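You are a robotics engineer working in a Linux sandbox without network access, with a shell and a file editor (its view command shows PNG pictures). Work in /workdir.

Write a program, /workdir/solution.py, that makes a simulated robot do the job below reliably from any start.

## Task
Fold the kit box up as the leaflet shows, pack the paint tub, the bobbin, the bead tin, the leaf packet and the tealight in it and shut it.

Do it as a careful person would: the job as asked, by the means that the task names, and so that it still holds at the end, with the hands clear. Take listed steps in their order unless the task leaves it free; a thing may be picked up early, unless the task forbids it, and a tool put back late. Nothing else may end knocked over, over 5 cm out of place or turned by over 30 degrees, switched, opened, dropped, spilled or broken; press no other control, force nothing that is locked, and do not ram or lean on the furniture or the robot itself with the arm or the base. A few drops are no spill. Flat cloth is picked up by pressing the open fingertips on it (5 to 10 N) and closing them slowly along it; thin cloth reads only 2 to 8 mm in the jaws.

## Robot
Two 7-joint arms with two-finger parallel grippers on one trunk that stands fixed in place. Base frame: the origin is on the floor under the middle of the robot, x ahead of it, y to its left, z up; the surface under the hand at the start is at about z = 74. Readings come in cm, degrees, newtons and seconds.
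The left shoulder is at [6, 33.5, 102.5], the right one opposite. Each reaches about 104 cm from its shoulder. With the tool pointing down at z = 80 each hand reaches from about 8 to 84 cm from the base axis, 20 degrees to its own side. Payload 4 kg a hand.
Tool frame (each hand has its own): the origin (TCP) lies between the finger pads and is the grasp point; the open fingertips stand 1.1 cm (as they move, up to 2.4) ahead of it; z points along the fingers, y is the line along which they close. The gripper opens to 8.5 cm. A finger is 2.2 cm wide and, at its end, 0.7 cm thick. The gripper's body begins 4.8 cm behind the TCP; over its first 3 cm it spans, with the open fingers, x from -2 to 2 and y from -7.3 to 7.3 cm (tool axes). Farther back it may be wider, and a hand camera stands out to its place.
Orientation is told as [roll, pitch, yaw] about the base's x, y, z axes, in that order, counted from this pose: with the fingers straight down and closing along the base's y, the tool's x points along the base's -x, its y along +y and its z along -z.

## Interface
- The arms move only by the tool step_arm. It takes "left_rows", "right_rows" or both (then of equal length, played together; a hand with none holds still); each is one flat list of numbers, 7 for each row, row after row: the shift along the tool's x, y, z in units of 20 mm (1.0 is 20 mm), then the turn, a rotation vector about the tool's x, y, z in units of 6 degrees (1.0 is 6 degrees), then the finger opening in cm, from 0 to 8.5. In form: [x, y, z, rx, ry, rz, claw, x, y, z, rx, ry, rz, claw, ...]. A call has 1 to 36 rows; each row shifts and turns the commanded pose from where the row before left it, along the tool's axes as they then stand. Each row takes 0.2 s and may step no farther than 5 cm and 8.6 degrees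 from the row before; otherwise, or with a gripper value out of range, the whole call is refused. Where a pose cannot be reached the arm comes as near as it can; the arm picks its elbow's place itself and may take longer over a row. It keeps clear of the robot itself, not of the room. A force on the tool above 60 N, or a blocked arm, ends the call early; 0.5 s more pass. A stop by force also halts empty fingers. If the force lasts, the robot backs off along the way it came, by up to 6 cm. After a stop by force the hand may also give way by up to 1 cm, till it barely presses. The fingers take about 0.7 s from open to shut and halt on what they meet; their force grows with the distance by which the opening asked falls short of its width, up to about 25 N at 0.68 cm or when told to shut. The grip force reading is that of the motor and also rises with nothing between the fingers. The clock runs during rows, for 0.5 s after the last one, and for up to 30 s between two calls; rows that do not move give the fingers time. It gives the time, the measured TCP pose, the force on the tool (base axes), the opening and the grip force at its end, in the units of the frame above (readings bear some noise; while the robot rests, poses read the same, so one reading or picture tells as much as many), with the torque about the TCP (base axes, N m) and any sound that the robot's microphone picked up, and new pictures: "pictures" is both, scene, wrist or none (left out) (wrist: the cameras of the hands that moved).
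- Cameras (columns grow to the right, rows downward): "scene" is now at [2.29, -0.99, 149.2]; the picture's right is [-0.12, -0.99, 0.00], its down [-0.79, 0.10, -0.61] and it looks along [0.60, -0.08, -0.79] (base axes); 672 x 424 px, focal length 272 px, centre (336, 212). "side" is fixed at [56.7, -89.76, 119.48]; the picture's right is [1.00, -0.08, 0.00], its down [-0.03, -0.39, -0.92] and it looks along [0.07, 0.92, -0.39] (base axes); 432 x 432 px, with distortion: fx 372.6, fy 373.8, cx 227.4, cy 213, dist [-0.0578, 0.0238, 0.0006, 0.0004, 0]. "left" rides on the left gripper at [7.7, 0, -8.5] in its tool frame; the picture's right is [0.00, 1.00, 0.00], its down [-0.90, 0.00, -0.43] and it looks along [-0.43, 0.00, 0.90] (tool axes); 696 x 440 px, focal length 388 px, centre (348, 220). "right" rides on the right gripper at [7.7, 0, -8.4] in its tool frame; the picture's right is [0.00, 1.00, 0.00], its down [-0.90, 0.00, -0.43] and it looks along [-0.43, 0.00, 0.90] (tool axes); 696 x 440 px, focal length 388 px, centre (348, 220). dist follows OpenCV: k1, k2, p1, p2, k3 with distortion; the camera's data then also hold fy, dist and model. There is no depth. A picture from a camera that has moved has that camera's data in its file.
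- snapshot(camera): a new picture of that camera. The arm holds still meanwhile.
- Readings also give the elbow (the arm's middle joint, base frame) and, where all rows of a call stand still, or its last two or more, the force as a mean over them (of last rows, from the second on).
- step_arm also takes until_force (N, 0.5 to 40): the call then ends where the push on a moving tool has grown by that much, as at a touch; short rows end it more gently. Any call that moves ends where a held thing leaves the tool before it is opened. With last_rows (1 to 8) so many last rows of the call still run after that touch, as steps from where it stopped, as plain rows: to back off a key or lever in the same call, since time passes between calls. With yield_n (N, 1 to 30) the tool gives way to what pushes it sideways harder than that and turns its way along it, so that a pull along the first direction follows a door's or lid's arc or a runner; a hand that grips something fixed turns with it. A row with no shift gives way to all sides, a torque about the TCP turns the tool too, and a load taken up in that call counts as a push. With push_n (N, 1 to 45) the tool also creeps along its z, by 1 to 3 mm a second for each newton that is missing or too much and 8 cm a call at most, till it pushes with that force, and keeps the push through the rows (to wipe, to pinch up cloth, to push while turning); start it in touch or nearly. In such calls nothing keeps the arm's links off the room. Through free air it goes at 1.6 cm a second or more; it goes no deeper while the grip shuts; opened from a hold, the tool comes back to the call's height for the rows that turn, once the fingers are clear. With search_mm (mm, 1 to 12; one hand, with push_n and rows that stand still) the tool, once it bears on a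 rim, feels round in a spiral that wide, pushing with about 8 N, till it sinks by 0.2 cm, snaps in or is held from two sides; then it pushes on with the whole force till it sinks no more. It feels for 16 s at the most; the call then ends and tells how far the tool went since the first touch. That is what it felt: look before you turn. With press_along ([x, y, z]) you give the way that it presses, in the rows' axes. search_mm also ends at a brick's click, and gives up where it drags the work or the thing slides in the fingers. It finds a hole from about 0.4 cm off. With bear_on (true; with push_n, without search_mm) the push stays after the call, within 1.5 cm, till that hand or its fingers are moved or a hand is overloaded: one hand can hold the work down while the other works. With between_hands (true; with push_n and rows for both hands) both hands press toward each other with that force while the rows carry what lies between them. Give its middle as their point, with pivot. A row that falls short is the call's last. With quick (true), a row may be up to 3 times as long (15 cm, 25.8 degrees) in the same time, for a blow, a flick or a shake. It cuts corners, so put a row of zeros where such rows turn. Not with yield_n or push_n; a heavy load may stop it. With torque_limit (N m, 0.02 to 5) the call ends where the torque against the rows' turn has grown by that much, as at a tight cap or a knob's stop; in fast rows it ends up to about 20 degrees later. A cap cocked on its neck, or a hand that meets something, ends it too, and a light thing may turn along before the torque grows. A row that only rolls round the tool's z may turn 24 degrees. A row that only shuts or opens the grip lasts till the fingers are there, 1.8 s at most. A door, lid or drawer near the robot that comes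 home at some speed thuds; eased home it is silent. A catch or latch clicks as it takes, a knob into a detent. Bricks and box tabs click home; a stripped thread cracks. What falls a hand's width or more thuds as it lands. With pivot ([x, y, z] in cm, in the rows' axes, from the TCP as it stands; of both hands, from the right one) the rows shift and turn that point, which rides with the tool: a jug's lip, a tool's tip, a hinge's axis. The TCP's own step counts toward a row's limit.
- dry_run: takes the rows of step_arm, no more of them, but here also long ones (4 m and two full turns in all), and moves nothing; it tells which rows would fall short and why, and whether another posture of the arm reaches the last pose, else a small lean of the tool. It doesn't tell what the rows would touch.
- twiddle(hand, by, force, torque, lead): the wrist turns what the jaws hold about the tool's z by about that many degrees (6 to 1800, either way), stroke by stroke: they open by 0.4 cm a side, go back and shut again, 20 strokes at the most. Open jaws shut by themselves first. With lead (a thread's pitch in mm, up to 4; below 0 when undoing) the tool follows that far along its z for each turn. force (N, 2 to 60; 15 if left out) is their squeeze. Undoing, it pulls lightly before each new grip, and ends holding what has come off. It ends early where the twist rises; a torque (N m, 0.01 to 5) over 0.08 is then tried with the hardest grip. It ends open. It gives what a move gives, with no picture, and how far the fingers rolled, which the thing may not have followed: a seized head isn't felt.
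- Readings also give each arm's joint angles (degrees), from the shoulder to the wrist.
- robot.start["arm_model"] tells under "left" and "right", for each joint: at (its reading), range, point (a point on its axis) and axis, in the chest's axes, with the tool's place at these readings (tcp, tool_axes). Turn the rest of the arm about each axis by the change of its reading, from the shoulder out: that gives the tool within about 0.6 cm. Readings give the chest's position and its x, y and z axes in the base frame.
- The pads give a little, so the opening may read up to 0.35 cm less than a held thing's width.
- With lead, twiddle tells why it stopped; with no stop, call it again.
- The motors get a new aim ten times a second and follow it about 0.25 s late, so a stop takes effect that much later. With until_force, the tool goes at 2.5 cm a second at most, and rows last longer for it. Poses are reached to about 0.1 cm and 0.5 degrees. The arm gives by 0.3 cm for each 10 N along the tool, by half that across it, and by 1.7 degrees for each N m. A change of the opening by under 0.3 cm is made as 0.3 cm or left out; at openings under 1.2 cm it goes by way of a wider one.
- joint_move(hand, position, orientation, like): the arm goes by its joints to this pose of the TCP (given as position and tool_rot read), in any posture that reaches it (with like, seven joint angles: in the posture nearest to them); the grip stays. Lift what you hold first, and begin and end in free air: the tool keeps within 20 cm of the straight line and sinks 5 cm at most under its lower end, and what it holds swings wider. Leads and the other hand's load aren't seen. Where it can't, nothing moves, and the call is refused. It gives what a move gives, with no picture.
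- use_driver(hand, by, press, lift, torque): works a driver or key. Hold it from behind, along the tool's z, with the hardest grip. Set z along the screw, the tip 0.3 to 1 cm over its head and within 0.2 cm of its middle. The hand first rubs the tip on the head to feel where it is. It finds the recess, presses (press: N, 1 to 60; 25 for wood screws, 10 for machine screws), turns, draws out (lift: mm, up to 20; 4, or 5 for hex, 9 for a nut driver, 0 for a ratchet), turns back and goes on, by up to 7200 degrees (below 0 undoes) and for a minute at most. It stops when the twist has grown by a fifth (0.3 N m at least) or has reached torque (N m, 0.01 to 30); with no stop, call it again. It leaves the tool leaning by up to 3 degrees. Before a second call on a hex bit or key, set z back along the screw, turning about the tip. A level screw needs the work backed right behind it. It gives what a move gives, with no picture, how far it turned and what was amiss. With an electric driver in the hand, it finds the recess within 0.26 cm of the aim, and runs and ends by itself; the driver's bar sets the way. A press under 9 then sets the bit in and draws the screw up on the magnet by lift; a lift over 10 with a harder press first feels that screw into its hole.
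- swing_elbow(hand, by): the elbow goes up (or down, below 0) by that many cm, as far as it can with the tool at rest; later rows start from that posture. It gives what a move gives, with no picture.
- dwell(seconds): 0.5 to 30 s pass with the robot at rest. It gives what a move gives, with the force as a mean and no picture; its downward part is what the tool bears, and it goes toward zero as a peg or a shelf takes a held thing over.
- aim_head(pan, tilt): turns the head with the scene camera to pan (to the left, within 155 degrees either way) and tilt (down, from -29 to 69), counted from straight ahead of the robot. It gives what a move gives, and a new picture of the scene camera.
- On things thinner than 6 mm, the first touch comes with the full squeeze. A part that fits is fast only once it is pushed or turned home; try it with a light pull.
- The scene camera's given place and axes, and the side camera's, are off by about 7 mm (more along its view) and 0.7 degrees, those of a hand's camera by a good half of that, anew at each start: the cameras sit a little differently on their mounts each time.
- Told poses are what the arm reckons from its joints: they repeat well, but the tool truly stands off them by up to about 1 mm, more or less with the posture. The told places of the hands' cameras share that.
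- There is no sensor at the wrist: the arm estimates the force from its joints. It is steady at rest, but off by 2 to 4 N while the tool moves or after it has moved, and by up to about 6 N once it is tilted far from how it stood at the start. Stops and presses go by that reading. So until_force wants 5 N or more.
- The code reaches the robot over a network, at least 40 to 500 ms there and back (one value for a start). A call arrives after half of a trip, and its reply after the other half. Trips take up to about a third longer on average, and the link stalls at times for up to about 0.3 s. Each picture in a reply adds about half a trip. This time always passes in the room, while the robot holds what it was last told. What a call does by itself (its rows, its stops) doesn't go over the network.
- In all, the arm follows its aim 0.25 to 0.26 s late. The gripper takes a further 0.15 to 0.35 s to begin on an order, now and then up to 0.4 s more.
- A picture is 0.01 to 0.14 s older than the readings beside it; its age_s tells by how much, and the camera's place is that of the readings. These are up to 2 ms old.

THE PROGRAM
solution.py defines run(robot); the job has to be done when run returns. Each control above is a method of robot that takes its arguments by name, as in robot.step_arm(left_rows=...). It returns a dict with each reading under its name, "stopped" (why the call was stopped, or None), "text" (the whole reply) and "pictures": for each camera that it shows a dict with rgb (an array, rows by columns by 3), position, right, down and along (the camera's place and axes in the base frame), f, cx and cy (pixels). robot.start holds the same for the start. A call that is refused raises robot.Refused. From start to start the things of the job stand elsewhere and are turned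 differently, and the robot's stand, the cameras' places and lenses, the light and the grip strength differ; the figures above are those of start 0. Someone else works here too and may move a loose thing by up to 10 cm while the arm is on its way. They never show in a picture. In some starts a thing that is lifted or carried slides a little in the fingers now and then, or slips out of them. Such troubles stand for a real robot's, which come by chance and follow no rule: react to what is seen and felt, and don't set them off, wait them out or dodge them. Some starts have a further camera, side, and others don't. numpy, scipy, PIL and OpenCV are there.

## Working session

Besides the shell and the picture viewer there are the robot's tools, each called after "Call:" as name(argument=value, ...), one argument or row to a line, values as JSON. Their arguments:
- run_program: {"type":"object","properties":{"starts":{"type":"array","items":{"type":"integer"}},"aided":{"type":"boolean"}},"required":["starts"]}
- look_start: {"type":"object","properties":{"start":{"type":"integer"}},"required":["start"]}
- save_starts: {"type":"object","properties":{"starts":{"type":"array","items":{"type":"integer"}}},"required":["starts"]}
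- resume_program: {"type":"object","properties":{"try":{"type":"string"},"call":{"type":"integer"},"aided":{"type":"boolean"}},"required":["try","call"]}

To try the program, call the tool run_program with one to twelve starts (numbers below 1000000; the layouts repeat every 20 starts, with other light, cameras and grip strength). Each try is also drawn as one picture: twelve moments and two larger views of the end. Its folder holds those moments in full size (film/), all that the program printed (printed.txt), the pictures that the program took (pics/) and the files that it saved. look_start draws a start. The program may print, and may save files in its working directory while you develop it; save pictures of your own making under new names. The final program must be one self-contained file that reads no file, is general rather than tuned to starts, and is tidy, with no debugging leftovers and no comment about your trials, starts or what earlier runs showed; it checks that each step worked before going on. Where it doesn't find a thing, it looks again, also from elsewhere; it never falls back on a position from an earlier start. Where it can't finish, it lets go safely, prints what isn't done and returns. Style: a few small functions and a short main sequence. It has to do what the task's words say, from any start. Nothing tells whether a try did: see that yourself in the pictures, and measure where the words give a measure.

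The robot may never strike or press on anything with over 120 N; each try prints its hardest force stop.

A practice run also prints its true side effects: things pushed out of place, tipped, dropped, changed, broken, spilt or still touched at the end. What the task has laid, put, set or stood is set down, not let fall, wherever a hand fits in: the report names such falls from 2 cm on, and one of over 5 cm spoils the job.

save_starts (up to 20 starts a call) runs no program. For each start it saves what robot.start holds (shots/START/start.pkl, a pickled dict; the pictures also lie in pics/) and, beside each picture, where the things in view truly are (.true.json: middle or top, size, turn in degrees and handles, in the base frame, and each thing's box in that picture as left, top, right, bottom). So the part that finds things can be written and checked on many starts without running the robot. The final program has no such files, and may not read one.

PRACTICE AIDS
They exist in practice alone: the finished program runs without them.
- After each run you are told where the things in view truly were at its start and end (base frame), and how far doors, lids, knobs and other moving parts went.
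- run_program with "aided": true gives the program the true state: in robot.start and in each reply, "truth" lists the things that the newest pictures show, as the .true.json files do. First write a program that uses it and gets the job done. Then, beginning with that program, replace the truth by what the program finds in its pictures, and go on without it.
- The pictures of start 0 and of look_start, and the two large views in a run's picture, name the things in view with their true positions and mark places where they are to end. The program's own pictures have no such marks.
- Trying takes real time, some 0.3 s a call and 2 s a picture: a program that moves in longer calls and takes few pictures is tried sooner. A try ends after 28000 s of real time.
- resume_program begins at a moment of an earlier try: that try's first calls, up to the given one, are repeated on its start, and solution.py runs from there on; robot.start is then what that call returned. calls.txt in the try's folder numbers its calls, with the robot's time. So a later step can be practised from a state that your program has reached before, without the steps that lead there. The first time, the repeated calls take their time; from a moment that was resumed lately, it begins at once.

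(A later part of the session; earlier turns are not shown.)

```bash
cd /workdir && ls && wc -l sol.py
```

```text
__pycache__
e1.py
e10.py
e11.py
e12.py
e13.py
e14.py
e15.py
e16.py
e17.py
e18.py
e19.py
e2.py
e20.py
e21.py
e22.py
e23.py
e24.py
e25.py
e26.py
e27.py
e28.py
e29.py
e3.py
e30.py
e31.py
e32.py
e33.py
e34.py
e4.py
e5.py
e6.py
e7.py
e8.py
e9.py
last.sh
lay.py
lg.sh
lib0.py
mk.sh
ortho.py
pics
prim.py
runs
shots
sol.py
solution.py
start0
tv1.py
v
xlib.py
820 sol.py
```

```bash
cd /workdir && sed -n 1,420p sol.py
```

```text
"""Fold the kit box as its leaflet shows, pack the five goods in it and shut it.

Lengths are in cm and angles in degrees. Poses are given in the box's frame: the origin lies on the table under
the middle of the box's floor, x points to the lid, y to the left and z up.
"""
import re
from collections import namedtuple
from contextlib import contextmanager

import cv2
import numpy as np
from scipy.optimize import least_squares
from scipy.spatial.transform import Rotation

# The robot
DOWN = np.diag([-1.0, 1.0, -1.0])
LEFT_SHOULDER = np.array([6.0, 33.5, 102.5])
WRIST_REACH = (27.0, 72.0)
FINGER = 1.1                # half of a finger's width
CAMERA_DOUBT = {"scene": [0.7, 0.7, 1.2, 0.7, 0.7, 0.7], "left": [0.4] * 6, "right": [0.4] * 6}

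# The box
CARD = 0.25
WALL = 5.1                  # height of the finished walls
FLOOR_X, FLOOR_Y = 7.15, 9.65
LID_WORK_X = 41.0           # with the box this near, the far end of its lid is in reach
PACKING_X = 45.5            # with the box this near, a finger gets behind the open lid

# Rims of the card's left half, each from front to back, and their height
RIMS = {
    "front": ([[(-17.4, 0.0), (-17.4, 3.2)], [(-17.2, 8.9), (-12.8, 9.3)]], CARD),
    "side": ([[(-12.55, 10.2), (-12.55, 13.3), (-10.7, 14.3), (-7.0, 14.3)], [(-6.7, 14.5), (6.7, 14.5)],
              [(7.0, 14.3), (10.7, 14.3), (12.55, 13.3), (12.55, 10.6)]], CARD),
    "wing": ([[(13.6, 10.7), (15.2, 12.05), (17.15, 13.2), (23.2, 13.2), (24.6, 9.5)]], CARD),
    "flap": ([[(25.5, 8.6), (29.4, 7.5), (29.4, 0.0)]], CARD),
    "tray foot": ([[(-7.28, 0.0), (-7.28, 9.0)]], 0.0),
    "tray top": ([[(-5.5, 9.53), (5.5, 9.53)]], 4.97),
}

# size: across the grip and along it; grip: height of the fingertips; place: x, y and the hand's yaw in the box
Good = namedtuple("Good", "name size height grip place")
GOODS = [
    Good("paint tub", (3.6, 3.6), 3.0, 1.4, (-1.3, 6.2, 90)),
    Good("bobbin", (4.0, 4.0), 2.4, 0.9, (3.3, -2.7, 180)),
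    Good("bead tin", (4.6, 4.6), 2.2, 0.8, (3.0, 3.7, 180)),
    Good("leaf packet", (3.6, 5.6), 2.0, 0.6, (-1.9, 0.0, 180)),
    Good("tealight", (3.8, 3.8), 1.9, 0.6, (-0.7, -6.1, 90)),
]
Spot = namedtuple("Spot", "x y z yaw")


class Trouble(Exception):
    """A step did not work."""


# ---------------------------------------------------------------- geometry

def unit(angle):
    return np.array([np.cos(np.radians(angle)), np.sin(np.radians(angle))])


def turn(x=0.0, y=0.0, z=0.0):
    return Rotation.from_rotvec([x, y, z], degrees=True).as_matrix()


def tool_axes(yaw, lean_x=0.0, lean_y=0.0):
    """Fingers down and turned by yaw, then the hand's body leant towards +x and +y."""
    return turn(-lean_y, lean_x) @ turn(z=yaw) @ DOWN


def tool_angles(axes, near_yaw):
    """The inverse of tool_axes."""
    up = -axes[:, 2]
    slope = max(np.hypot(*up[:2]), 1e-9)
    lean = np.degrees(np.arctan2(slope, up[2])) * up[:2] / slope
    rest = tool_axes(0, *lean).T @ axes
    yaw = np.degrees(np.arctan2(rest[0, 1], rest[0, 0]))
    return near_yaw + (yaw - near_yaw + 180) % 360 - 180, *lean


def tip_length(gap):
    """How far the fingertips stand ahead of the TCP."""
    return np.sqrt(5.749 ** 2 - (gap / 2 - 0.55) ** 2) - 3.3


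def pose(x, y, z, yaw, lean_x=0.0, lean_y=0.0, gap=0.0, touch=(0.0, 0.0)):
    """The pose that puts the fingertips' point `touch` (tool x and y) at x, y, z."""
    tip = np.array([x, y, z]) - tool_axes(yaw, lean_x, lean_y)[:, :2] @ touch
    return np.array([*tip, yaw, lean_x, lean_y, gap])


def shifted(goal, x=0.0, y=0.0, z=0.0):
    return goal + [x, y, z, 0, 0, 0, 0]


def about_back_crease(points, tilt):
    crease = np.array([FLOOR_X, 0, CARD / 2])
    return crease + (points - crease) @ turn(y=tilt).T


class Box:
    """Where the box lies in the base frame."""

    def __init__(self, x, y, yaw, table):
        self.x, self.y, self.yaw, self.table = x, y, yaw, table
        self.origin, self.axes = np.array([x, y, table]), turn(z=yaw)

    def world(self, points):
        return self.origin + np.asarray(points) @ self.axes.T

    def local(self, points):
        return (np.asarray(points) - self.origin) @ self.axes


# ---------------------------------------------------------------- hands

class Hand:
    """One arm. It keeps the commanded pose, since rows count from there."""

    def __init__(self, cell, name, side):
        self.cell, self.name, self.side = cell, name, side
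        self.yaw, self.gap = 0.0, min(float(self.read("grip_width")), 8.5)
        self.sync()

    def read(self, what):
        return np.array(self.cell.reading[f"{self.name}_{what}"])

    def force(self):
        return self.read("contact_force") @ self.cell.box.axes

    def sync(self):
        self.tcp = self.read("position")
        self.axes = Rotation.from_euler("xyz", self.read("tool_rot"), degrees=True).as_matrix() @ DOWN

    def aim(self, gap=None):
        """The commanded pose."""
        box, gap = self.cell.box, self.gap if gap is None else gap
        tip = box.local(self.tcp + self.axes[:, 2] * tip_length(gap))
        return np.array([*tip, *tool_angles(box.axes.T @ self.axes, self.yaw), gap])

    def lag(self):
        """How far the hand stays behind its aim."""
        return (self.tcp - self.read("position")) @ self.cell.box.axes

    def row(self, goal):
        axes = self.cell.box.axes @ tool_axes(*goal[3:6])
        tcp = self.cell.box.world(goal[:3]) - axes[:, 2] * tip_length(goal[6])
        shift = (tcp - self.tcp) @ self.axes / 2
        twist = Rotation.from_matrix(self.axes.T @ axes).as_rotvec(degrees=True) / 6
        self.tcp, self.axes, self.yaw, self.gap = tcp, axes, goal[3], goal[6]
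        return [float(value) for value in (*shift, *twist, goal[6])]

    def move(self, *goals, step=3.0, twist=7.5, **options):
        """Go through the poses. Returns False where until_force ended the move."""
        path, rows = [], []
        for goal in goals:
            start = self.aim(goal[6])
            way = goal - start
            count = max(np.linalg.norm(way[:3]) / step, (abs(way[3]) + np.hypot(*way[4:6])) / twist, 0.5)
            for between in np.linspace(start, goal, int(np.ceil(count - 1e-6)) + 1)[1:]:
                path.append(between)
                rows.append(self.row(between))
        for first in range(0, len(rows), 36):
            reply = self.cell.call("step_arm", **{self.name + "_rows": sum(rows[first:first + 36], [])}, **options)
            stop = reply["stopped"] or ""
            if stop or "out of reach" in reply["text"]:
                self.yaw = path[first][3] + (path[min(first + 35, len(path) - 1)][3] - path[first][3]) / 2
                self.cell.left.sync()
                self.cell.right.sync()
                if "left the tool" in stop:
                    done = first + int(re.search(r"row (\d+)", stop).group(1))
                    return self.move(*path[done - 1:], **options)
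                if "changed by" in stop:
                    return False
                raise Trouble(f"the {self.name} hand could not move on: {stop or 'out of reach'}")
        return True

    def touch(self, goal, force=5, step=0.2):
        """Go towards a pose till something is met, and tell whether it was."""
        return not self.move(goal, step=step, until_force=force)

    def grip(self, gap):
        self.move(self.aim(gap))

    def reach(self, goal, height):
        """Go to a pose by way of the given height."""
        start = self.aim()
        self.move(shifted(start, z=max(height - start[2], 0)), shifted(goal, z=max(height - goal[2], 0)), goal)

    def press(self, goal, force):
        """Bear down on a point till release."""
        inward = LEFT_SHOULDER[:2] * [1, self.side] - self.tcp[:2]
        ease = 0.011 * force * inward / np.linalg.norm(inward) @ self.cell.box.axes[:2, :2]
        rows = [shifted(goal, *(share * ease)) for share in (0, 0, 0, 0, 0.5, 1, 1)]
        self.move(*rows, push_n=force, bear_on=True, press_along=list(-self.axes[2]))
        self.sync()

    def release(self):
        self.move(shifted(self.aim(), z=6))
        self.sync()

    def park(self, x=0.0, yaw=None, height=12.0):
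        self.reach(pose(x, 19 * self.side, height, self.yaw if yaw is None else yaw, 0, 10 * self.side), height)


# ---------------------------------------------------------------- eyes

def rim_marks(rims):
    """Points along the rims, as (name, side) pairs name them, and the way out of the card at each."""
    points, normals = [], []
    for name, side in rims:
        lines, z = RIMS[name]
        for line in map(np.array, lines):
            for a, b in zip(line, line[1:]):
                length = np.linalg.norm(b - a)
                for x, y in np.linspace(a, b, int(length / 0.5) + 2)[1:-1]:
                    points.append((x, y * side, z))
                    normals.append(((a[1] - b[1]) / length, (b[0] - a[0]) / length * side, 0))
    return np.array(points), np.array(normals)


def both(*names):
    return {(name, side) for name in names for side in (1, -1)}


class View:
    """A picture and the place of its camera, set right by the camera's mounting error."""

    def __init__(self, name, picture, error):
        self.name, self.picture = name, picture
        self.rgb = np.ascontiguousarray(picture["rgb"], np.uint8)
        red, _, blue = np.moveaxis(self.rgb.astype(np.float32), 2, 0)
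        self.teal = np.clip(0.5 + 2.5 * (blue - red - 4) / (blue + red + 20), 0, 1)
        self.centre = np.array([picture["cx"], picture["cy"]]) - 0.5
        self.correct(error)

    def correct(self, error):
        axes = np.column_stack([self.picture[key] for key in ("right", "down", "along")])
        self.position, self.axes = self.picture["position"] + axes @ error[:3], axes @ turn(*error[3:])

    def project(self, points):
        ahead = (points - self.position) @ self.axes
        return self.centre + self.picture["f"] * ahead[..., :2] / np.maximum(ahead[..., 2:], 1e-3)

    def on_plane(self, pixels, z):
        rays = np.insert((pixels - self.centre) / self.picture["f"], 2, 1, axis=-1) @ self.axes.T
        return self.position + rays * ((z - self.position[2]) / rays[..., 2])[..., None]

    def sample(self, image, points, outside=np.nan):
        """The image's values at a two-dimensional array of points."""
        pixels = np.clip(self.project(points), -1e4, 1e4).astype(np.float32)
        return cv2.remap(image, pixels, None, cv2.INTER_LINEAR, borderValue=outside)

    def find_rims(self, box, points, normals, span):
        """Pixels where the card ends within span of the marks, and which marks they belong to."""
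        steps = np.linspace(-span - 0.6, span + 0.6, int((span + 0.6) * 40) + 1)
        teal = self.sample(self.teal, box.world(points[:, None] + steps[:, None] * normals[:, None]))
        ends = (teal[:, :-1] >= 0.5) & (teal[:, 1:] < 0.5) & (abs(steps[:-1]) <= span)
        best = np.where(ends, abs(steps[:-1]), np.inf).argmin(1)
        before, after = (teal[np.arange(len(best)), np.clip(best + k, 0, len(steps) - 1)] for k in (0, 1))
        clear = np.array([row[max(k - 12, 0):k + 1].max() - row[k:k + 12].min() for row, k in zip(teal, best)])
        good = ends.any(1) & (clear > 0.7)
        offset = steps[best[good]] + 0.05 * (before[good] - 0.5) / (before[good] - after[good])
        return self.project(box.world(points[good] + offset[:, None] * normals[good])), good


class Cell:
    """The robot, and what it knows of the box and of its cameras."""

    def __init__(self, robot):
        self.robot, self.reading = robot, robot.start
        self.box = Box(0.0, 0.0, 0.0, 74.0)
        self.rims = both("front", "side", "wing", "flap")
        self.errors = {name: np.zeros(6) for name in CAMERA_DOUBT}
        self.clicks = 0
        self.left, self.right = Hand(self, "left", 1), Hand(self, "right", -1)

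    def call(self, control, **arguments):
        self.reading = getattr(self.robot, control)(**arguments)
        self.clicks += "".join(re.findall(r"heard:.*", self.reading["text"])).count("click")
        return self.reading

    def look(self, *cameras):
        return [View(name, self.robot.snapshot(camera=name)["pictures"][name], self.errors[name])
                for name in cameras]

    def search(self, views):
        """Place the box roughly, within 12 cm of where it was thought to be."""
        points, normals = rim_marks(self.rims)
        shifts = np.mgrid[-12:13, -12:13, 0:1].reshape(3, -1).T[:, None]
        best = []
        for yaw in range(-32, 33, 4):
            box = Box(self.box.x, self.box.y, yaw, self.box.table)
            inner, outer = box.world(points - normals) + shifts, box.world(points + normals) + shifts
            score = sum(np.nansum(v.sample(v.teal, inner) - v.sample(v.teal, outer), axis=1) for v in views)
            best.append((score.max(), *(box.origin + shifts[score.argmax(), 0])[:2], yaw))
        self.box = Box(*max(best)[1:], self.box.table)

    def fit(self, views, spans, calibrate=False):
        """Fit the box, and on request the cameras too, to the rims seen. Tells how well it is pinned down."""
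        points, normals = rim_marks(self.rims)
        names = list(CAMERA_DOUBT) if calibrate else []

        def adopt(values):
            self.box = Box(*values[:3], self.box.table)
            self.errors.update(zip(names, values[3:].reshape(-1, 6)))
            for view in views:
                view.correct(self.errors[view.name])

        def misfit(values):
            adopt(values)
            gaps = [((self.box.local(view.on_plane(pixels, self.box.table + points[good, 2])) - points[good])
                     * normals[good]).sum(1) for view, (pixels, good) in zip(views, found)]
            doubts = [0.1 * self.errors[name] / CAMERA_DOUBT[name] for name in names]
            return np.concatenate([*gaps, *doubts, 0.05 * (values[:3] - start[:3])])

        for span in spans:
            found = [view.find_rims(self.box, points, normals, span) for view in views]
            start = np.concatenate([[self.box.x, self.box.y, self.box.yaw], *(self.errors[n] for n in names)])
            gaps = misfit(least_squares(misfit, start, loss="cauchy", f_scale=span / 5).x)
        ways = np.concatenate([normals[good] for _, good in found])
        return (ways[abs(gaps[:len(ways)]) < 0.2, :2] ** 2).sum(0).min()

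    def track(self):
        """Look where the box is now. Returns how far it has moved."""
        before = self.box
        views = self.look("scene", "left", "right")
        if self.fit(views, (1.0, 0.4)) < 20:
            self.box = before
            self.search(views)
            if self.fit(views, (1.5, 0.8, 0.4)) < 10:
                self.box = before
                raise Trouble("the box is not to be seen")
        return np.linalg.norm(self.box.origin - before.origin)


def find_blank(cell):
    """Find the flat box with the head camera."""
    for pan in (0, -40, 40):
        cell.call("aim_head", pan=pan, tilt=57)
        view, = cell.look("scene")
        count, _, stats, centres = cv2.connectedComponentsWithStats((view.teal > 0.9).astype(np.uint8))
        for label in np.argsort(-stats[1:, cv2.CC_STAT_AREA])[:2] + 1:
            x, y, _ = view.on_plane(centres[label], cell.box.table)
            cell.box = Box(x - 4, y, 0, cell.box.table)
            cell.search([view])
            if cell.fit([view], (2.0, 1.0)) > 15:
                return
    raise Trouble("the flat box is not to be seen")


def survey(cell):
    """Find the box, feel the table's height, and learn from views all round how the cameras sit."""
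    for hand in (cell.left, cell.right):
        hand.move(pose(45, 38 * hand.side, 24, 0))
    find_blank(cell)
    cell.call("aim_head", pan=float(np.degrees(np.arctan2(cell.box.y + 5, cell.box.x))), tilt=58)
    views = cell.look("scene")
    cell.right.reach(pose(0, -2, 2.5, 0), 16)
    if not cell.right.touch(pose(0, -2, -2, 0)):
        raise Trouble("no table was felt under the box")
    cell.box = Box(cell.box.x, cell.box.y, cell.box.yaw, cell.box.table + cell.right.aim()[2] - CARD)
    for hand in (cell.right, cell.left):
        for yaw, x in ((0, -2), (90, 0), (180, 0), (270, 4)):
            hand.reach(pose(x, 6 * hand.side, 18, yaw * hand.side, -5, 17 * hand.side), 16)
            views += cell.look(hand.name)
        hand.park()
    cell.fit(views, (2.5, 1.2, 0.6, 0.4), calibrate=True)


# ---------------------------------------------------------------- folding

@contextmanager
def held_down(cell, hand, goal, force):
    """Hold the box to the table with one finger."""
    cell.track()
    for _ in range(3):
        hand.reach(shifted(goal, z=1), max(goal[2] + 4, 9))
        hand.press(shifted(goal, z=0.8), force)
        if cell.track() < 1 and hand.force()[2] > force / 2:
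            break
        hand.release()
    else:
        raise Trouble("the box could not be held down")
    yield
    hand.release()
    hand.park(goal[0])


class Panel:
    """A flat panel, worked with the side of a finger at one point of its crease."""

    def __init__(self, name, crease, outward, length, yaw, lean_x=0.0):
        self.name, self.crease, self.outward = name, np.array(crease, float), np.array(outward, float)
        self.length, self.yaw, self.lean_x = length, yaw, lean_x
        self.table = 0.0

    def pose(self, out, up, lean=0.0):
        face = -FINGER * round(tool_axes(self.yaw)[:2, 0] @ self.outward)
        lean_x, lean_y = lean * self.outward + (self.lean_x, 0)
        x, y = self.crease + out * self.outward
        return pose(x, y, self.table + up, self.yaw, lean_x, lean_y, touch=(face, 0))

    def pushing(self, angle):
        """The pose in which the finger holds the panel at this angle."""
        (cos, sin), under = unit(angle), 0.85
        if angle < 90:
            r = self.length - np.interp(angle, [40, 80], [0.4, 0])
            return self.pose(r * cos + CARD / 2 * sin, max(0.25, CARD / 2 + r * sin - under))
        r = self.length - under
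        lean = np.interp(angle, [90, 130], [0, 15])
        return self.pose(r * cos + CARD / 2 * sin, CARD / 2 + r * sin - CARD / 2 * cos, lean)


def pry(hand, panel, extra=0.0):
    """Drag a panel's free edge up by friction, so that it stays ajar."""
    length = panel.length
    for bite in (0.75, 0.9, 1.0):
        panel.table = 0.0
        hand.reach(panel.pose(length + 0.7, 0.7), 8)
```

```bash
cd /workdir && sed -n 420,830p sol.py
```

```text
        hand.reach(panel.pose(length + 0.7, 0.7), 8)
        if not hand.touch(panel.pose(length + 0.7, -0.6)):
            raise Trouble(f"no table was felt beside the {panel.name}")
        panel.table = hand.aim()[2]
        met = hand.touch(panel.pose(length - 1.0, 0), force=7)
        miss = (hand.aim() - panel.pose(length, 0))[:2] @ panel.outward
        if met and abs(miss) < 0.5:
            arc = [(length - bite) * unit(a) + (miss, extra * min(a / 20, 1)) for a in (0, *np.linspace(0, 50, 15))]
            hand.move(*(panel.pose(*point) for point in arc), step=0.5)
            lifted = hand.force()[:2] @ panel.outward > 4.5
            out, up = length * unit(50)
            hand.move(panel.pose(out + 1, up + extra + 0.5), panel.pose(length + 0.6, up - 0.5), step=1.5)
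            if lifted:
                return
        hand.reach(panel.pose(length + 0.7, 10), 10)
        hand.cell.track()
    raise Trouble(f"the {panel.name} would not come off the table")


def fold(hand, panel, angle):
    """Pry a panel up and bend it to this angle; it springs back by a good third of that."""
    pry(hand, panel)
    hand.move(panel.pose(panel.length + 0.6, 0.25), step=1.5)
    hand.move(*(panel.pushing(a) for a in (15, *np.linspace(15, angle, int(angle / 5)))), step=0.5)
    for _ in range(3):
        hand.move(*[shifted(panel.pushing(angle), *np.clip(hand.lag(), -1, 1))] * 3, step=0.3)
    back = [panel.pushing(a) for a in np.linspace(angle, 90, 7)]
    hand.move(*back, panel.pose(2.5, panel.length), panel.pose(2.5, panel.length + 3), step=1)
    hand.move(panel.pose(1, 12))
    hand.cell.look(hand.name)


def side_panel(hand):
    return Panel(f"{hand.name} side", (0, FLOOR_Y * hand.side), (0, hand.side), 4.85, 270 * hand.side)


def floor_hold(cell, hand):
    return held_down(cell, hand, pose(0, 5 * hand.side, CARD, 270 * hand.side, 0, 22 * hand.side), 28)


def fold_sides(cell):
    for hand, holder in ((cell.right, cell.left), (cell.left, cell.right)):
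        with floor_hold(cell, holder):
            fold(hand, side_panel(hand), 148)
            cell.rims -= {("side", hand.side)}
            hand.park()


def fold_ear(hand, end):
    """Swing the front (-1) or back (1) ear far inwards, so that it comes to rest square to its side."""
    def pushing(angle):
        cos, sin = unit(angle)
        off = CARD / 2 + 0.8 * abs(sin) + FINGER * abs(cos)
        x, y = 6.85 + 4.2 * cos + off * sin, FLOOR_Y + 0.4 - 4.2 * sin + off * cos
        return pose(x * end, y * hand.side, 2.3, 270 * hand.side, min(-8 * end, 0), 10 * hand.side)

    hand.reach(pushing(-55), 8)
    hand.move(*map(pushing, np.linspace(-55, 162, 22)), *[pushing(162)] * 8, step=1)
    hand.move(*map(pushing, np.linspace(162, 70, 7)), step=2)


def fold_ears(cell):
    for hand, holder in ((cell.left, cell.right), (cell.right, cell.left)):
        side = side_panel(hand)
        with floor_hold(cell, holder):
            fold_ear(hand, -1)
            fold_ear(hand, 1)
            hand.reach(side.pose(2.8, 4), 8)
            hand.move(*[side.pose(0.05, 4)] * 3, side.pose(1.5, 4), step=0.5)
            hand.reach(side.pose(1, 12), 12)
            cell.look(hand.name)
            hand.park()


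FRONT_Y = 4.5               # where the left hand works on the front wall


def inner_wall_point(wall, bend, r):
    """x and z on the inner wall's back, r from its crease, with the front wall up and the rest bent on."""
    point = 4.85 * unit(wall) + 0.75 * unit(wall + 0.75 * bend) + r * unit(wall + bend)
    out, up = point + CARD / 2 * unit(wall + bend - 90)
    return -FLOOR_X - out, CARD / 2 + up


def raise_front(cell):
    """Stand the front wall up and start the two creases at its top."""
    hand = cell.left

    def finger(x, z):
        return pose(x, FRONT_Y, z, 0, touch=(-FINGER, 0))

    def at_edge(wall, bend):
        x, z = inner_wall_point(wall, bend, 4.65)
        return finger(x + 0.4, z - np.interp(wall, [35, 55], [1.2, 1.6]))

    def at_back(wall, bend, r):
        return finger(*inner_wall_point(wall, bend, r))

    pry(hand, Panel("front wall", (-12, FRONT_Y), (-1, 0), 5.4, 0), extra=0.5)
    cell.rims -= both("front")
    cell.track()
    hand.move(finger(-18.5, 3), finger(-18.5, 0.3))
    hand.move(finger(-16.7, 0.3), step=0.5)
    hand.move(*(at_edge(*state) for state in ((2, 20), (5, 27), (9, 33), (14, 38))),
              *(at_edge(wall, 40) for wall in range(20, 61, 5)),
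              *(at_back(wall, 40, 2.9) for wall in range(65, 96, 5)), step=1)
    hand.move(*(at_back(92, bend, np.interp(bend, [40, 70], [2.9, 3.6])) for bend in range(45, 76, 5)),
              *[at_back(92, 75, 3.6)] * 10, step=0.5)
    hand.move(at_back(92, 40, 3.4), at_back(70, 35, 3.4), at_back(40, 20, 3.4), finger(-17, 11), step=1.5)


def roll_inner_wall(cell):
    """Roll the inner wall down with one finger, while the other backs the front wall."""
    hand, r = cell.left, 4.0
    wide = r + 1.5

    def far_finger(x, z, gap=wide, thickness=0.7):
        return pose(x, FRONT_Y, z, 90, gap=gap, touch=(0, -gap / 2 - thickness))

    def hanging(angle):
        cos, sin = unit(angle)
        x = -6.42 + r * sin + CARD / 2 * cos
        z = np.interp(angle, [50, 90], [4.75, 5.1]) - r * cos + CARD / 2 * sin
        return far_finger(x, z, x + np.interp(angle, [40, 70], [7.35, 7.95]), 0)

    hand.reach(far_finger(-15, 11), 11)
    cell.track()
    hand.move(far_finger(-14, 7.5))
    hand.move(*(far_finger(*inner_wall_point(wall, 35, 2.9)) for wall in range(45, 96, 5)),
              *(far_finger(*inner_wall_point(92, bend, np.interp(bend, [40, 85], [2.9, r + 0.6])))
                for bend in range(40, 86, 5)), step=1)
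    hand.move(*map(hanging, range(88, 19, -4)), step=0.5)


def lock_front(cell):
    """Pinch and rock the two walls together, then press on their top till the tabs click into the floor."""
    hand, clicks = cell.left, cell.clicks

    def pinching(lean, width, gap=0.0):
        return pose(-7.3, FRONT_Y, 1.2, 90, -lean, gap=gap, touch=(0, width / 2))

    for _ in range(3):
        hand.move(*[pinching(0, 2.0)] * 3)
        for rock in range(6):
            for lean in (6, -3):
                hand.move(*[pinching(lean, hand.read("grip_width"))] * 2, twist=1.5)
            if rock > 1 and hand.read("grip_width") < 1.1:
                break
        hand.grip(3)
        hand.reach(pose(-6.3, FRONT_Y, 9, 90, gap=3), 9)
        hand.grip(0)
        hand.move(pose(-6.3, FRONT_Y, WALL + 0.9, 90))
        hand.press(pose(-6.3, FRONT_Y, WALL + 0.7, 90), 18)
        hand.release()
        if cell.clicks > clicks:
            return
        hand.grip(6)
        hand.move(pose(-5.5, FRONT_Y, 9, 90, gap=6))
        hand.move(pose(-5.5, FRONT_Y, 1.2, 90, gap=6), step=0.5, until_force=12)
        hand.move(pinching(0, 3.0, 3.0), step=0.5)
    raise Trouble("the inner wall's tabs did not click")


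def fold_front(cell):
    cell.left.park(-12, 0)
    with held_down(cell, cell.right, pose(4, 2, CARD, -180, 15, -22), 28):
        raise_front(cell)
        roll_inner_wall(cell)
        lock_front(cell)


def pinch_front(hand, goal):
    """Take the front wall between the fingers, coming along the tool's axis."""
    away = -8 * tool_axes(*goal[3:6])[:, 2]
    wide = goal + [0, 0, 0, 0, 0, 0, 6]
    hand.reach(shifted(wide, *away), 12)
    hand.move(wide, step=1.5)
    hand.move(goal, goal)
    hand.grip(0)
    if not 0.6 < hand.read("grip_width") < 1.4:
        raise Trouble("the front wall is not between the fingers")


def slide_box(cell, goal, x):
    """Slide the pinched box to this distance from the robot, square to it, and let it go."""
    hand = cell.left
    cell.box = Box(x, cell.box.y, 0, cell.box.table)
    hand.move(goal, step=1, twist=2)
    hand.grip(4)
    hand.move(shifted(hand.aim(), *(-8 * tool_axes(*goal[3:6])[:, 2])), step=2)


def fold_back(cell):
    """Bend the back wall's crease by tipping the tray up over it, while the lid is held flat."""
    hand, wall = cell.right, pose(-6.78, FRONT_Y, 2, 90)

    def pushing(tilt, bite=0.55):
        return pose(*about_back_crease(np.array([-7.3 + bite, -1, 2.2]), tilt), 0, touch=(-FINGER, 0))

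    cell.track()
    pinch_front(cell.left, wall)
    slide_box(cell, wall, LID_WORK_X)
    cell.left.park(8, 270)
    hand.park(-4, 0)
    with lid_hold(cell, cell.left, 1.5):
        hand.reach(pushing(0, -1.2), 9)
        hand.move(pushing(0, 0), pushing(0), *map(pushing, range(0, 21, 2)), step=0.5)
        hand.move(*map(pushing, range(24, 93, 4)), *[pushing(92)] * 10, step=1)
        hand.move(*(pushing(tilt, 0.3) for tilt in range(88, 55, -4)), pushing(56, -1), pushing(56, -4), step=1)
        hand.park(0, height=20)
        cell.look("scene", "right")


def lid_hold(cell, hand, y):
    return held_down(cell, hand, pose(18.5, y, CARD, 270 * hand.side, 0, 25 * hand.side), 35)


def fold_lid_edges(cell):
    """The flap stays springy, since it is what holds the lid shut; the wings are to stand square."""
    cell.right.park(20, 0)
    for hand, holder, y in ((cell.right, cell.left, 1.5), (cell.left, cell.right, -3)):
        with lid_hold(cell, holder, y):
            if hand is cell.right:
                hand.move(pose(27, -12, 10, 0))
                fold(hand, Panel("lid's flap", (25.4, 0), (1, 0), 4.0, 0), 100)
                cell.rims -= both("flap")
                hand.park(20, -270)
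            fold(hand, Panel(f"{hand.name} wing", (19.5, 9.2 * hand.side), (0, hand.side), 4.05, 270 * hand.side,
                             -10), 156)
            cell.rims -= {("wing", hand.side)}
            hand.park(19)


def set_tray_down(cell):
    """Rock the tray back on to its floor, which lifts the lid."""
    def pinching(tilt):
        axes = turn(y=tilt) @ tool_axes(90, 0, 40)
        return pose(*about_back_crease(np.array([-6.78, 3, 2.6]), tilt), *tool_angles(axes, 90))

    hand, tilt = cell.left, 39
    hand.park(8, 90, 20)
    pinch_front(hand, pinching(tilt))
    hand.move(*map(pinching, np.linspace(tilt, 0, 9)), step=1.5, twist=4)
    slide_box(cell, pinching(0), PACKING_X)
    cell.rims = both("tray foot", "tray top")
    hand.park(-2, 0)
    cell.track()


# ---------------------------------------------------------------- packing

def spot_good(cell, good, views):
    return None


def find_good(cell, good):
    """Look for a good from where the hand is, and then from other places."""
    for lookout in (None, (-4, 28), (-4, 5), (10, 38), (-12, 18)):
        if lookout:
            cell.left.reach(pose(*lookout, 22, 0, 0, 15), 22)
        spot = spot_good(cell, good, cell.look("left", "scene"))
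        if spot:
            return spot
    raise Trouble(f"the {good.name} is not to be seen")


def in_box(spot):
    return abs(spot.x) < FLOOR_X - 1.5 and abs(spot.y) < FLOOR_Y - 1.5


def holding(good, x, y, z, yaw, lean, gap):
    """The hand on a good that stands at x, y, z; it leans about the line of its grip, away from its camera."""
    return pose(x, y, z + good.grip, yaw, *(lean * unit(yaw)), gap=gap)


def choose_grip(cell, good, spot):
    """The yaw and the least lean with which the hand gets both to the good and to its place."""
    def reached(x, y, yaw, lean):
        wrists = [cell.box.world([x, y, z] - 33.4 * tool_axes(yaw, *(lean * unit(yaw)))[:, 2]) for z in (1, 9)]
        return all(WRIST_REACH[0] < np.linalg.norm(wrist - LEFT_SHOULDER) < WRIST_REACH[1] for wrist in wrists)

    round_good = good.size[0] == good.size[1]
    yaws = range(0, 271, 15) if round_good else [(spot.yaw + 20) % 180 - 20 + half for half in (0, 180)]
    for lean in (0, 8, 16, 24, 32):
        for yaw in sorted(yaws, key=lambda yaw: abs(yaw - good.place[2])):
            if reached(spot.x, spot.y, yaw, lean) and reached(*good.place, lean):
                return yaw, lean
    raise Trouble(f"the {good.name} is out of reach")


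def carry(cell, good, spot):
    """Try once to take a good to its place in the box."""
    hand, width, high = cell.left, good.size[0], WALL + 1.3
    yaw, lean = choose_grip(cell, good, spot)
    hand.reach(holding(good, spot.x, spot.y, high + 1, yaw, lean, width + 2.4), 10)
    near = spot_good(cell, good, cell.look("left"))
    if not near or np.hypot(near.x - spot.x, near.y - spot.y) > 2.5:
        return
    hand.move(holding(good, near.x, near.y, near.z + good.height, yaw, lean, width + 2.4))
    if hand.touch(holding(good, *near[:3], yaw, lean, width + 2.4), force=7, step=0.5):
        return
    hand.grip(width - 1)
    x, y, place_yaw = good.place
    for goal in ((near.x, near.y, high, yaw), (x, 17, high, place_yaw), (x, y, high, place_yaw)):
        if abs(hand.read("grip_width") - width) > 0.7:
            return
        hand.move(holding(good, *goal, lean, width - 1), step=2)
    hand.touch(holding(good, x, y, CARD, place_yaw, lean, width - 1), force=6, step=0.5)
    hand.grip(width + 0.6)


def pack_goods(cell):
    cell.right.park(8, -180, 16)
    for good in GOODS:
        for _ in range(5):
            spot = find_good(cell, good)
            if in_box(spot):
                break
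            carry(cell, good, spot)
            cell.left.move(shifted(cell.left.aim(), z=max(11 - cell.left.aim()[2], 0)), step=1.5)
        else:
            raise Trouble(f"the {good.name} could not be packed")


# ---------------------------------------------------------------- shutting

def lid_point(wall, bend, r, flap=0.0, flap_r=0.0):
    """x and z on the lid's outside, with the back wall up and the lid and its flap bent on by these angles."""
    lid = wall + bend
    point = 4.95 * unit(wall) + r * unit(lid) + flap_r * unit(lid + flap) + CARD / 2 * unit(lid + flap - 90)
    return point + (FLOOR_X, CARD / 2)


def tuck_flap(cell):
    """Push the lid over from behind, slide on over its edge, and bend the flap in behind the front wall."""
    hand = cell.right

    def finger(point, face, y=FRONT_Y):
        return pose(point[0], y, point[1], -180, 0, -15, touch=(face * FINGER, 0))

    def behind(wall, bend):
        if wall + bend < 90:
            return finger(lid_point(wall, bend, 13.4) - (0, 2.1), -1, 0)
        return finger(lid_point(wall, bend, 11.3) + (0, 0.2), -1, np.interp(wall + bend, [100, 150], [0, FRONT_Y]))

    hand.reach(shifted(behind(22, 0), y=-14), 12)
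    hand.move(behind(22, 0))
    hand.move(*(behind(wall, max(0, wall / 3 - 15)) for wall in range(25, 77, 3)),
              *(behind(min(90, 70.5 + bend / 2), bend) for bend in range(15, 61, 5)), step=1)
    hand.move(*(finger(lid_point(90, 65, 13.3, 53, r) + (0, 0.2), 1) for r in (0, 2)), step=0.7)
    hand.move(finger((-6.1, 8.6), 1), finger((-5.3, 7.7), 1), finger((-5.4, 6.6), 1), step=0.4)
    if hand.force()[2] < 12:
        hand.move(finger((-5.8, 5.6), 1), step=0.4)
    tucked = hand.force()[2] < 12
    hand.move(*[shifted(hand.aim(), x=-1.3, z=0.1)] * 3, step=0.4)
    hand.reach(finger((-8.5, 13), 0), 13)
    return tucked


def shut_box(cell):
    hand = cell.right
    cell.left.park(-8, 0)
    with held_down(cell, cell.left, pose(-7.5, 8.3, WALL, 0, 0, 40), 22):
        if not tuck_flap(cell):
            raise Trouble("the flap did not go in")
    hand.reach(pose(-3.5, 0, 8, -180), 13)
    hand.touch(pose(-3.5, 0, WALL, -180), force=10, step=0.3)
    hand.park(-3, -270, 9)
    cell.look("right", "scene")


# ---------------------------------------------------------------- the job

def let_go(cell):
    """Set down what a hand holds, and lift both hands clear."""
    for hand in (cell.left, cell.right):
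        try:
            hand.sync()
            if hand.read("finger_force") > 10 and hand.read("grip_width") > 0.5:
                if hand.read("grip_width") > 3:
                    hand.touch(shifted(hand.aim(), z=-hand.aim()[2]), force=6, step=0.5)
                hand.grip(min(hand.read("grip_width") + 1.5, 8.5))
            hand.move(shifted(hand.aim(), z=max(18 - hand.aim()[2], 0)), step=1.5)
        except (Trouble, cell.robot.Refused) as trouble:
            print(f"While letting go: {trouble}.")


STEPS = [survey, fold_sides, fold_ears, fold_front, fold_back, fold_lid_edges, set_tray_down, pack_goods, shut_box]


def run(robot):
    cell = Cell(robot)
    for index, step in enumerate(STEPS):
        try:
            step(cell)
        except (Trouble, robot.Refused) as trouble:
            print(f"Stopped: {trouble}.")
            print("Not done:", ", ".join(rest.__name__.replace("_", " ") for rest in STEPS[index:]))
            let_go(cell)
            return
    print("The box is folded, packed and shut.")
```

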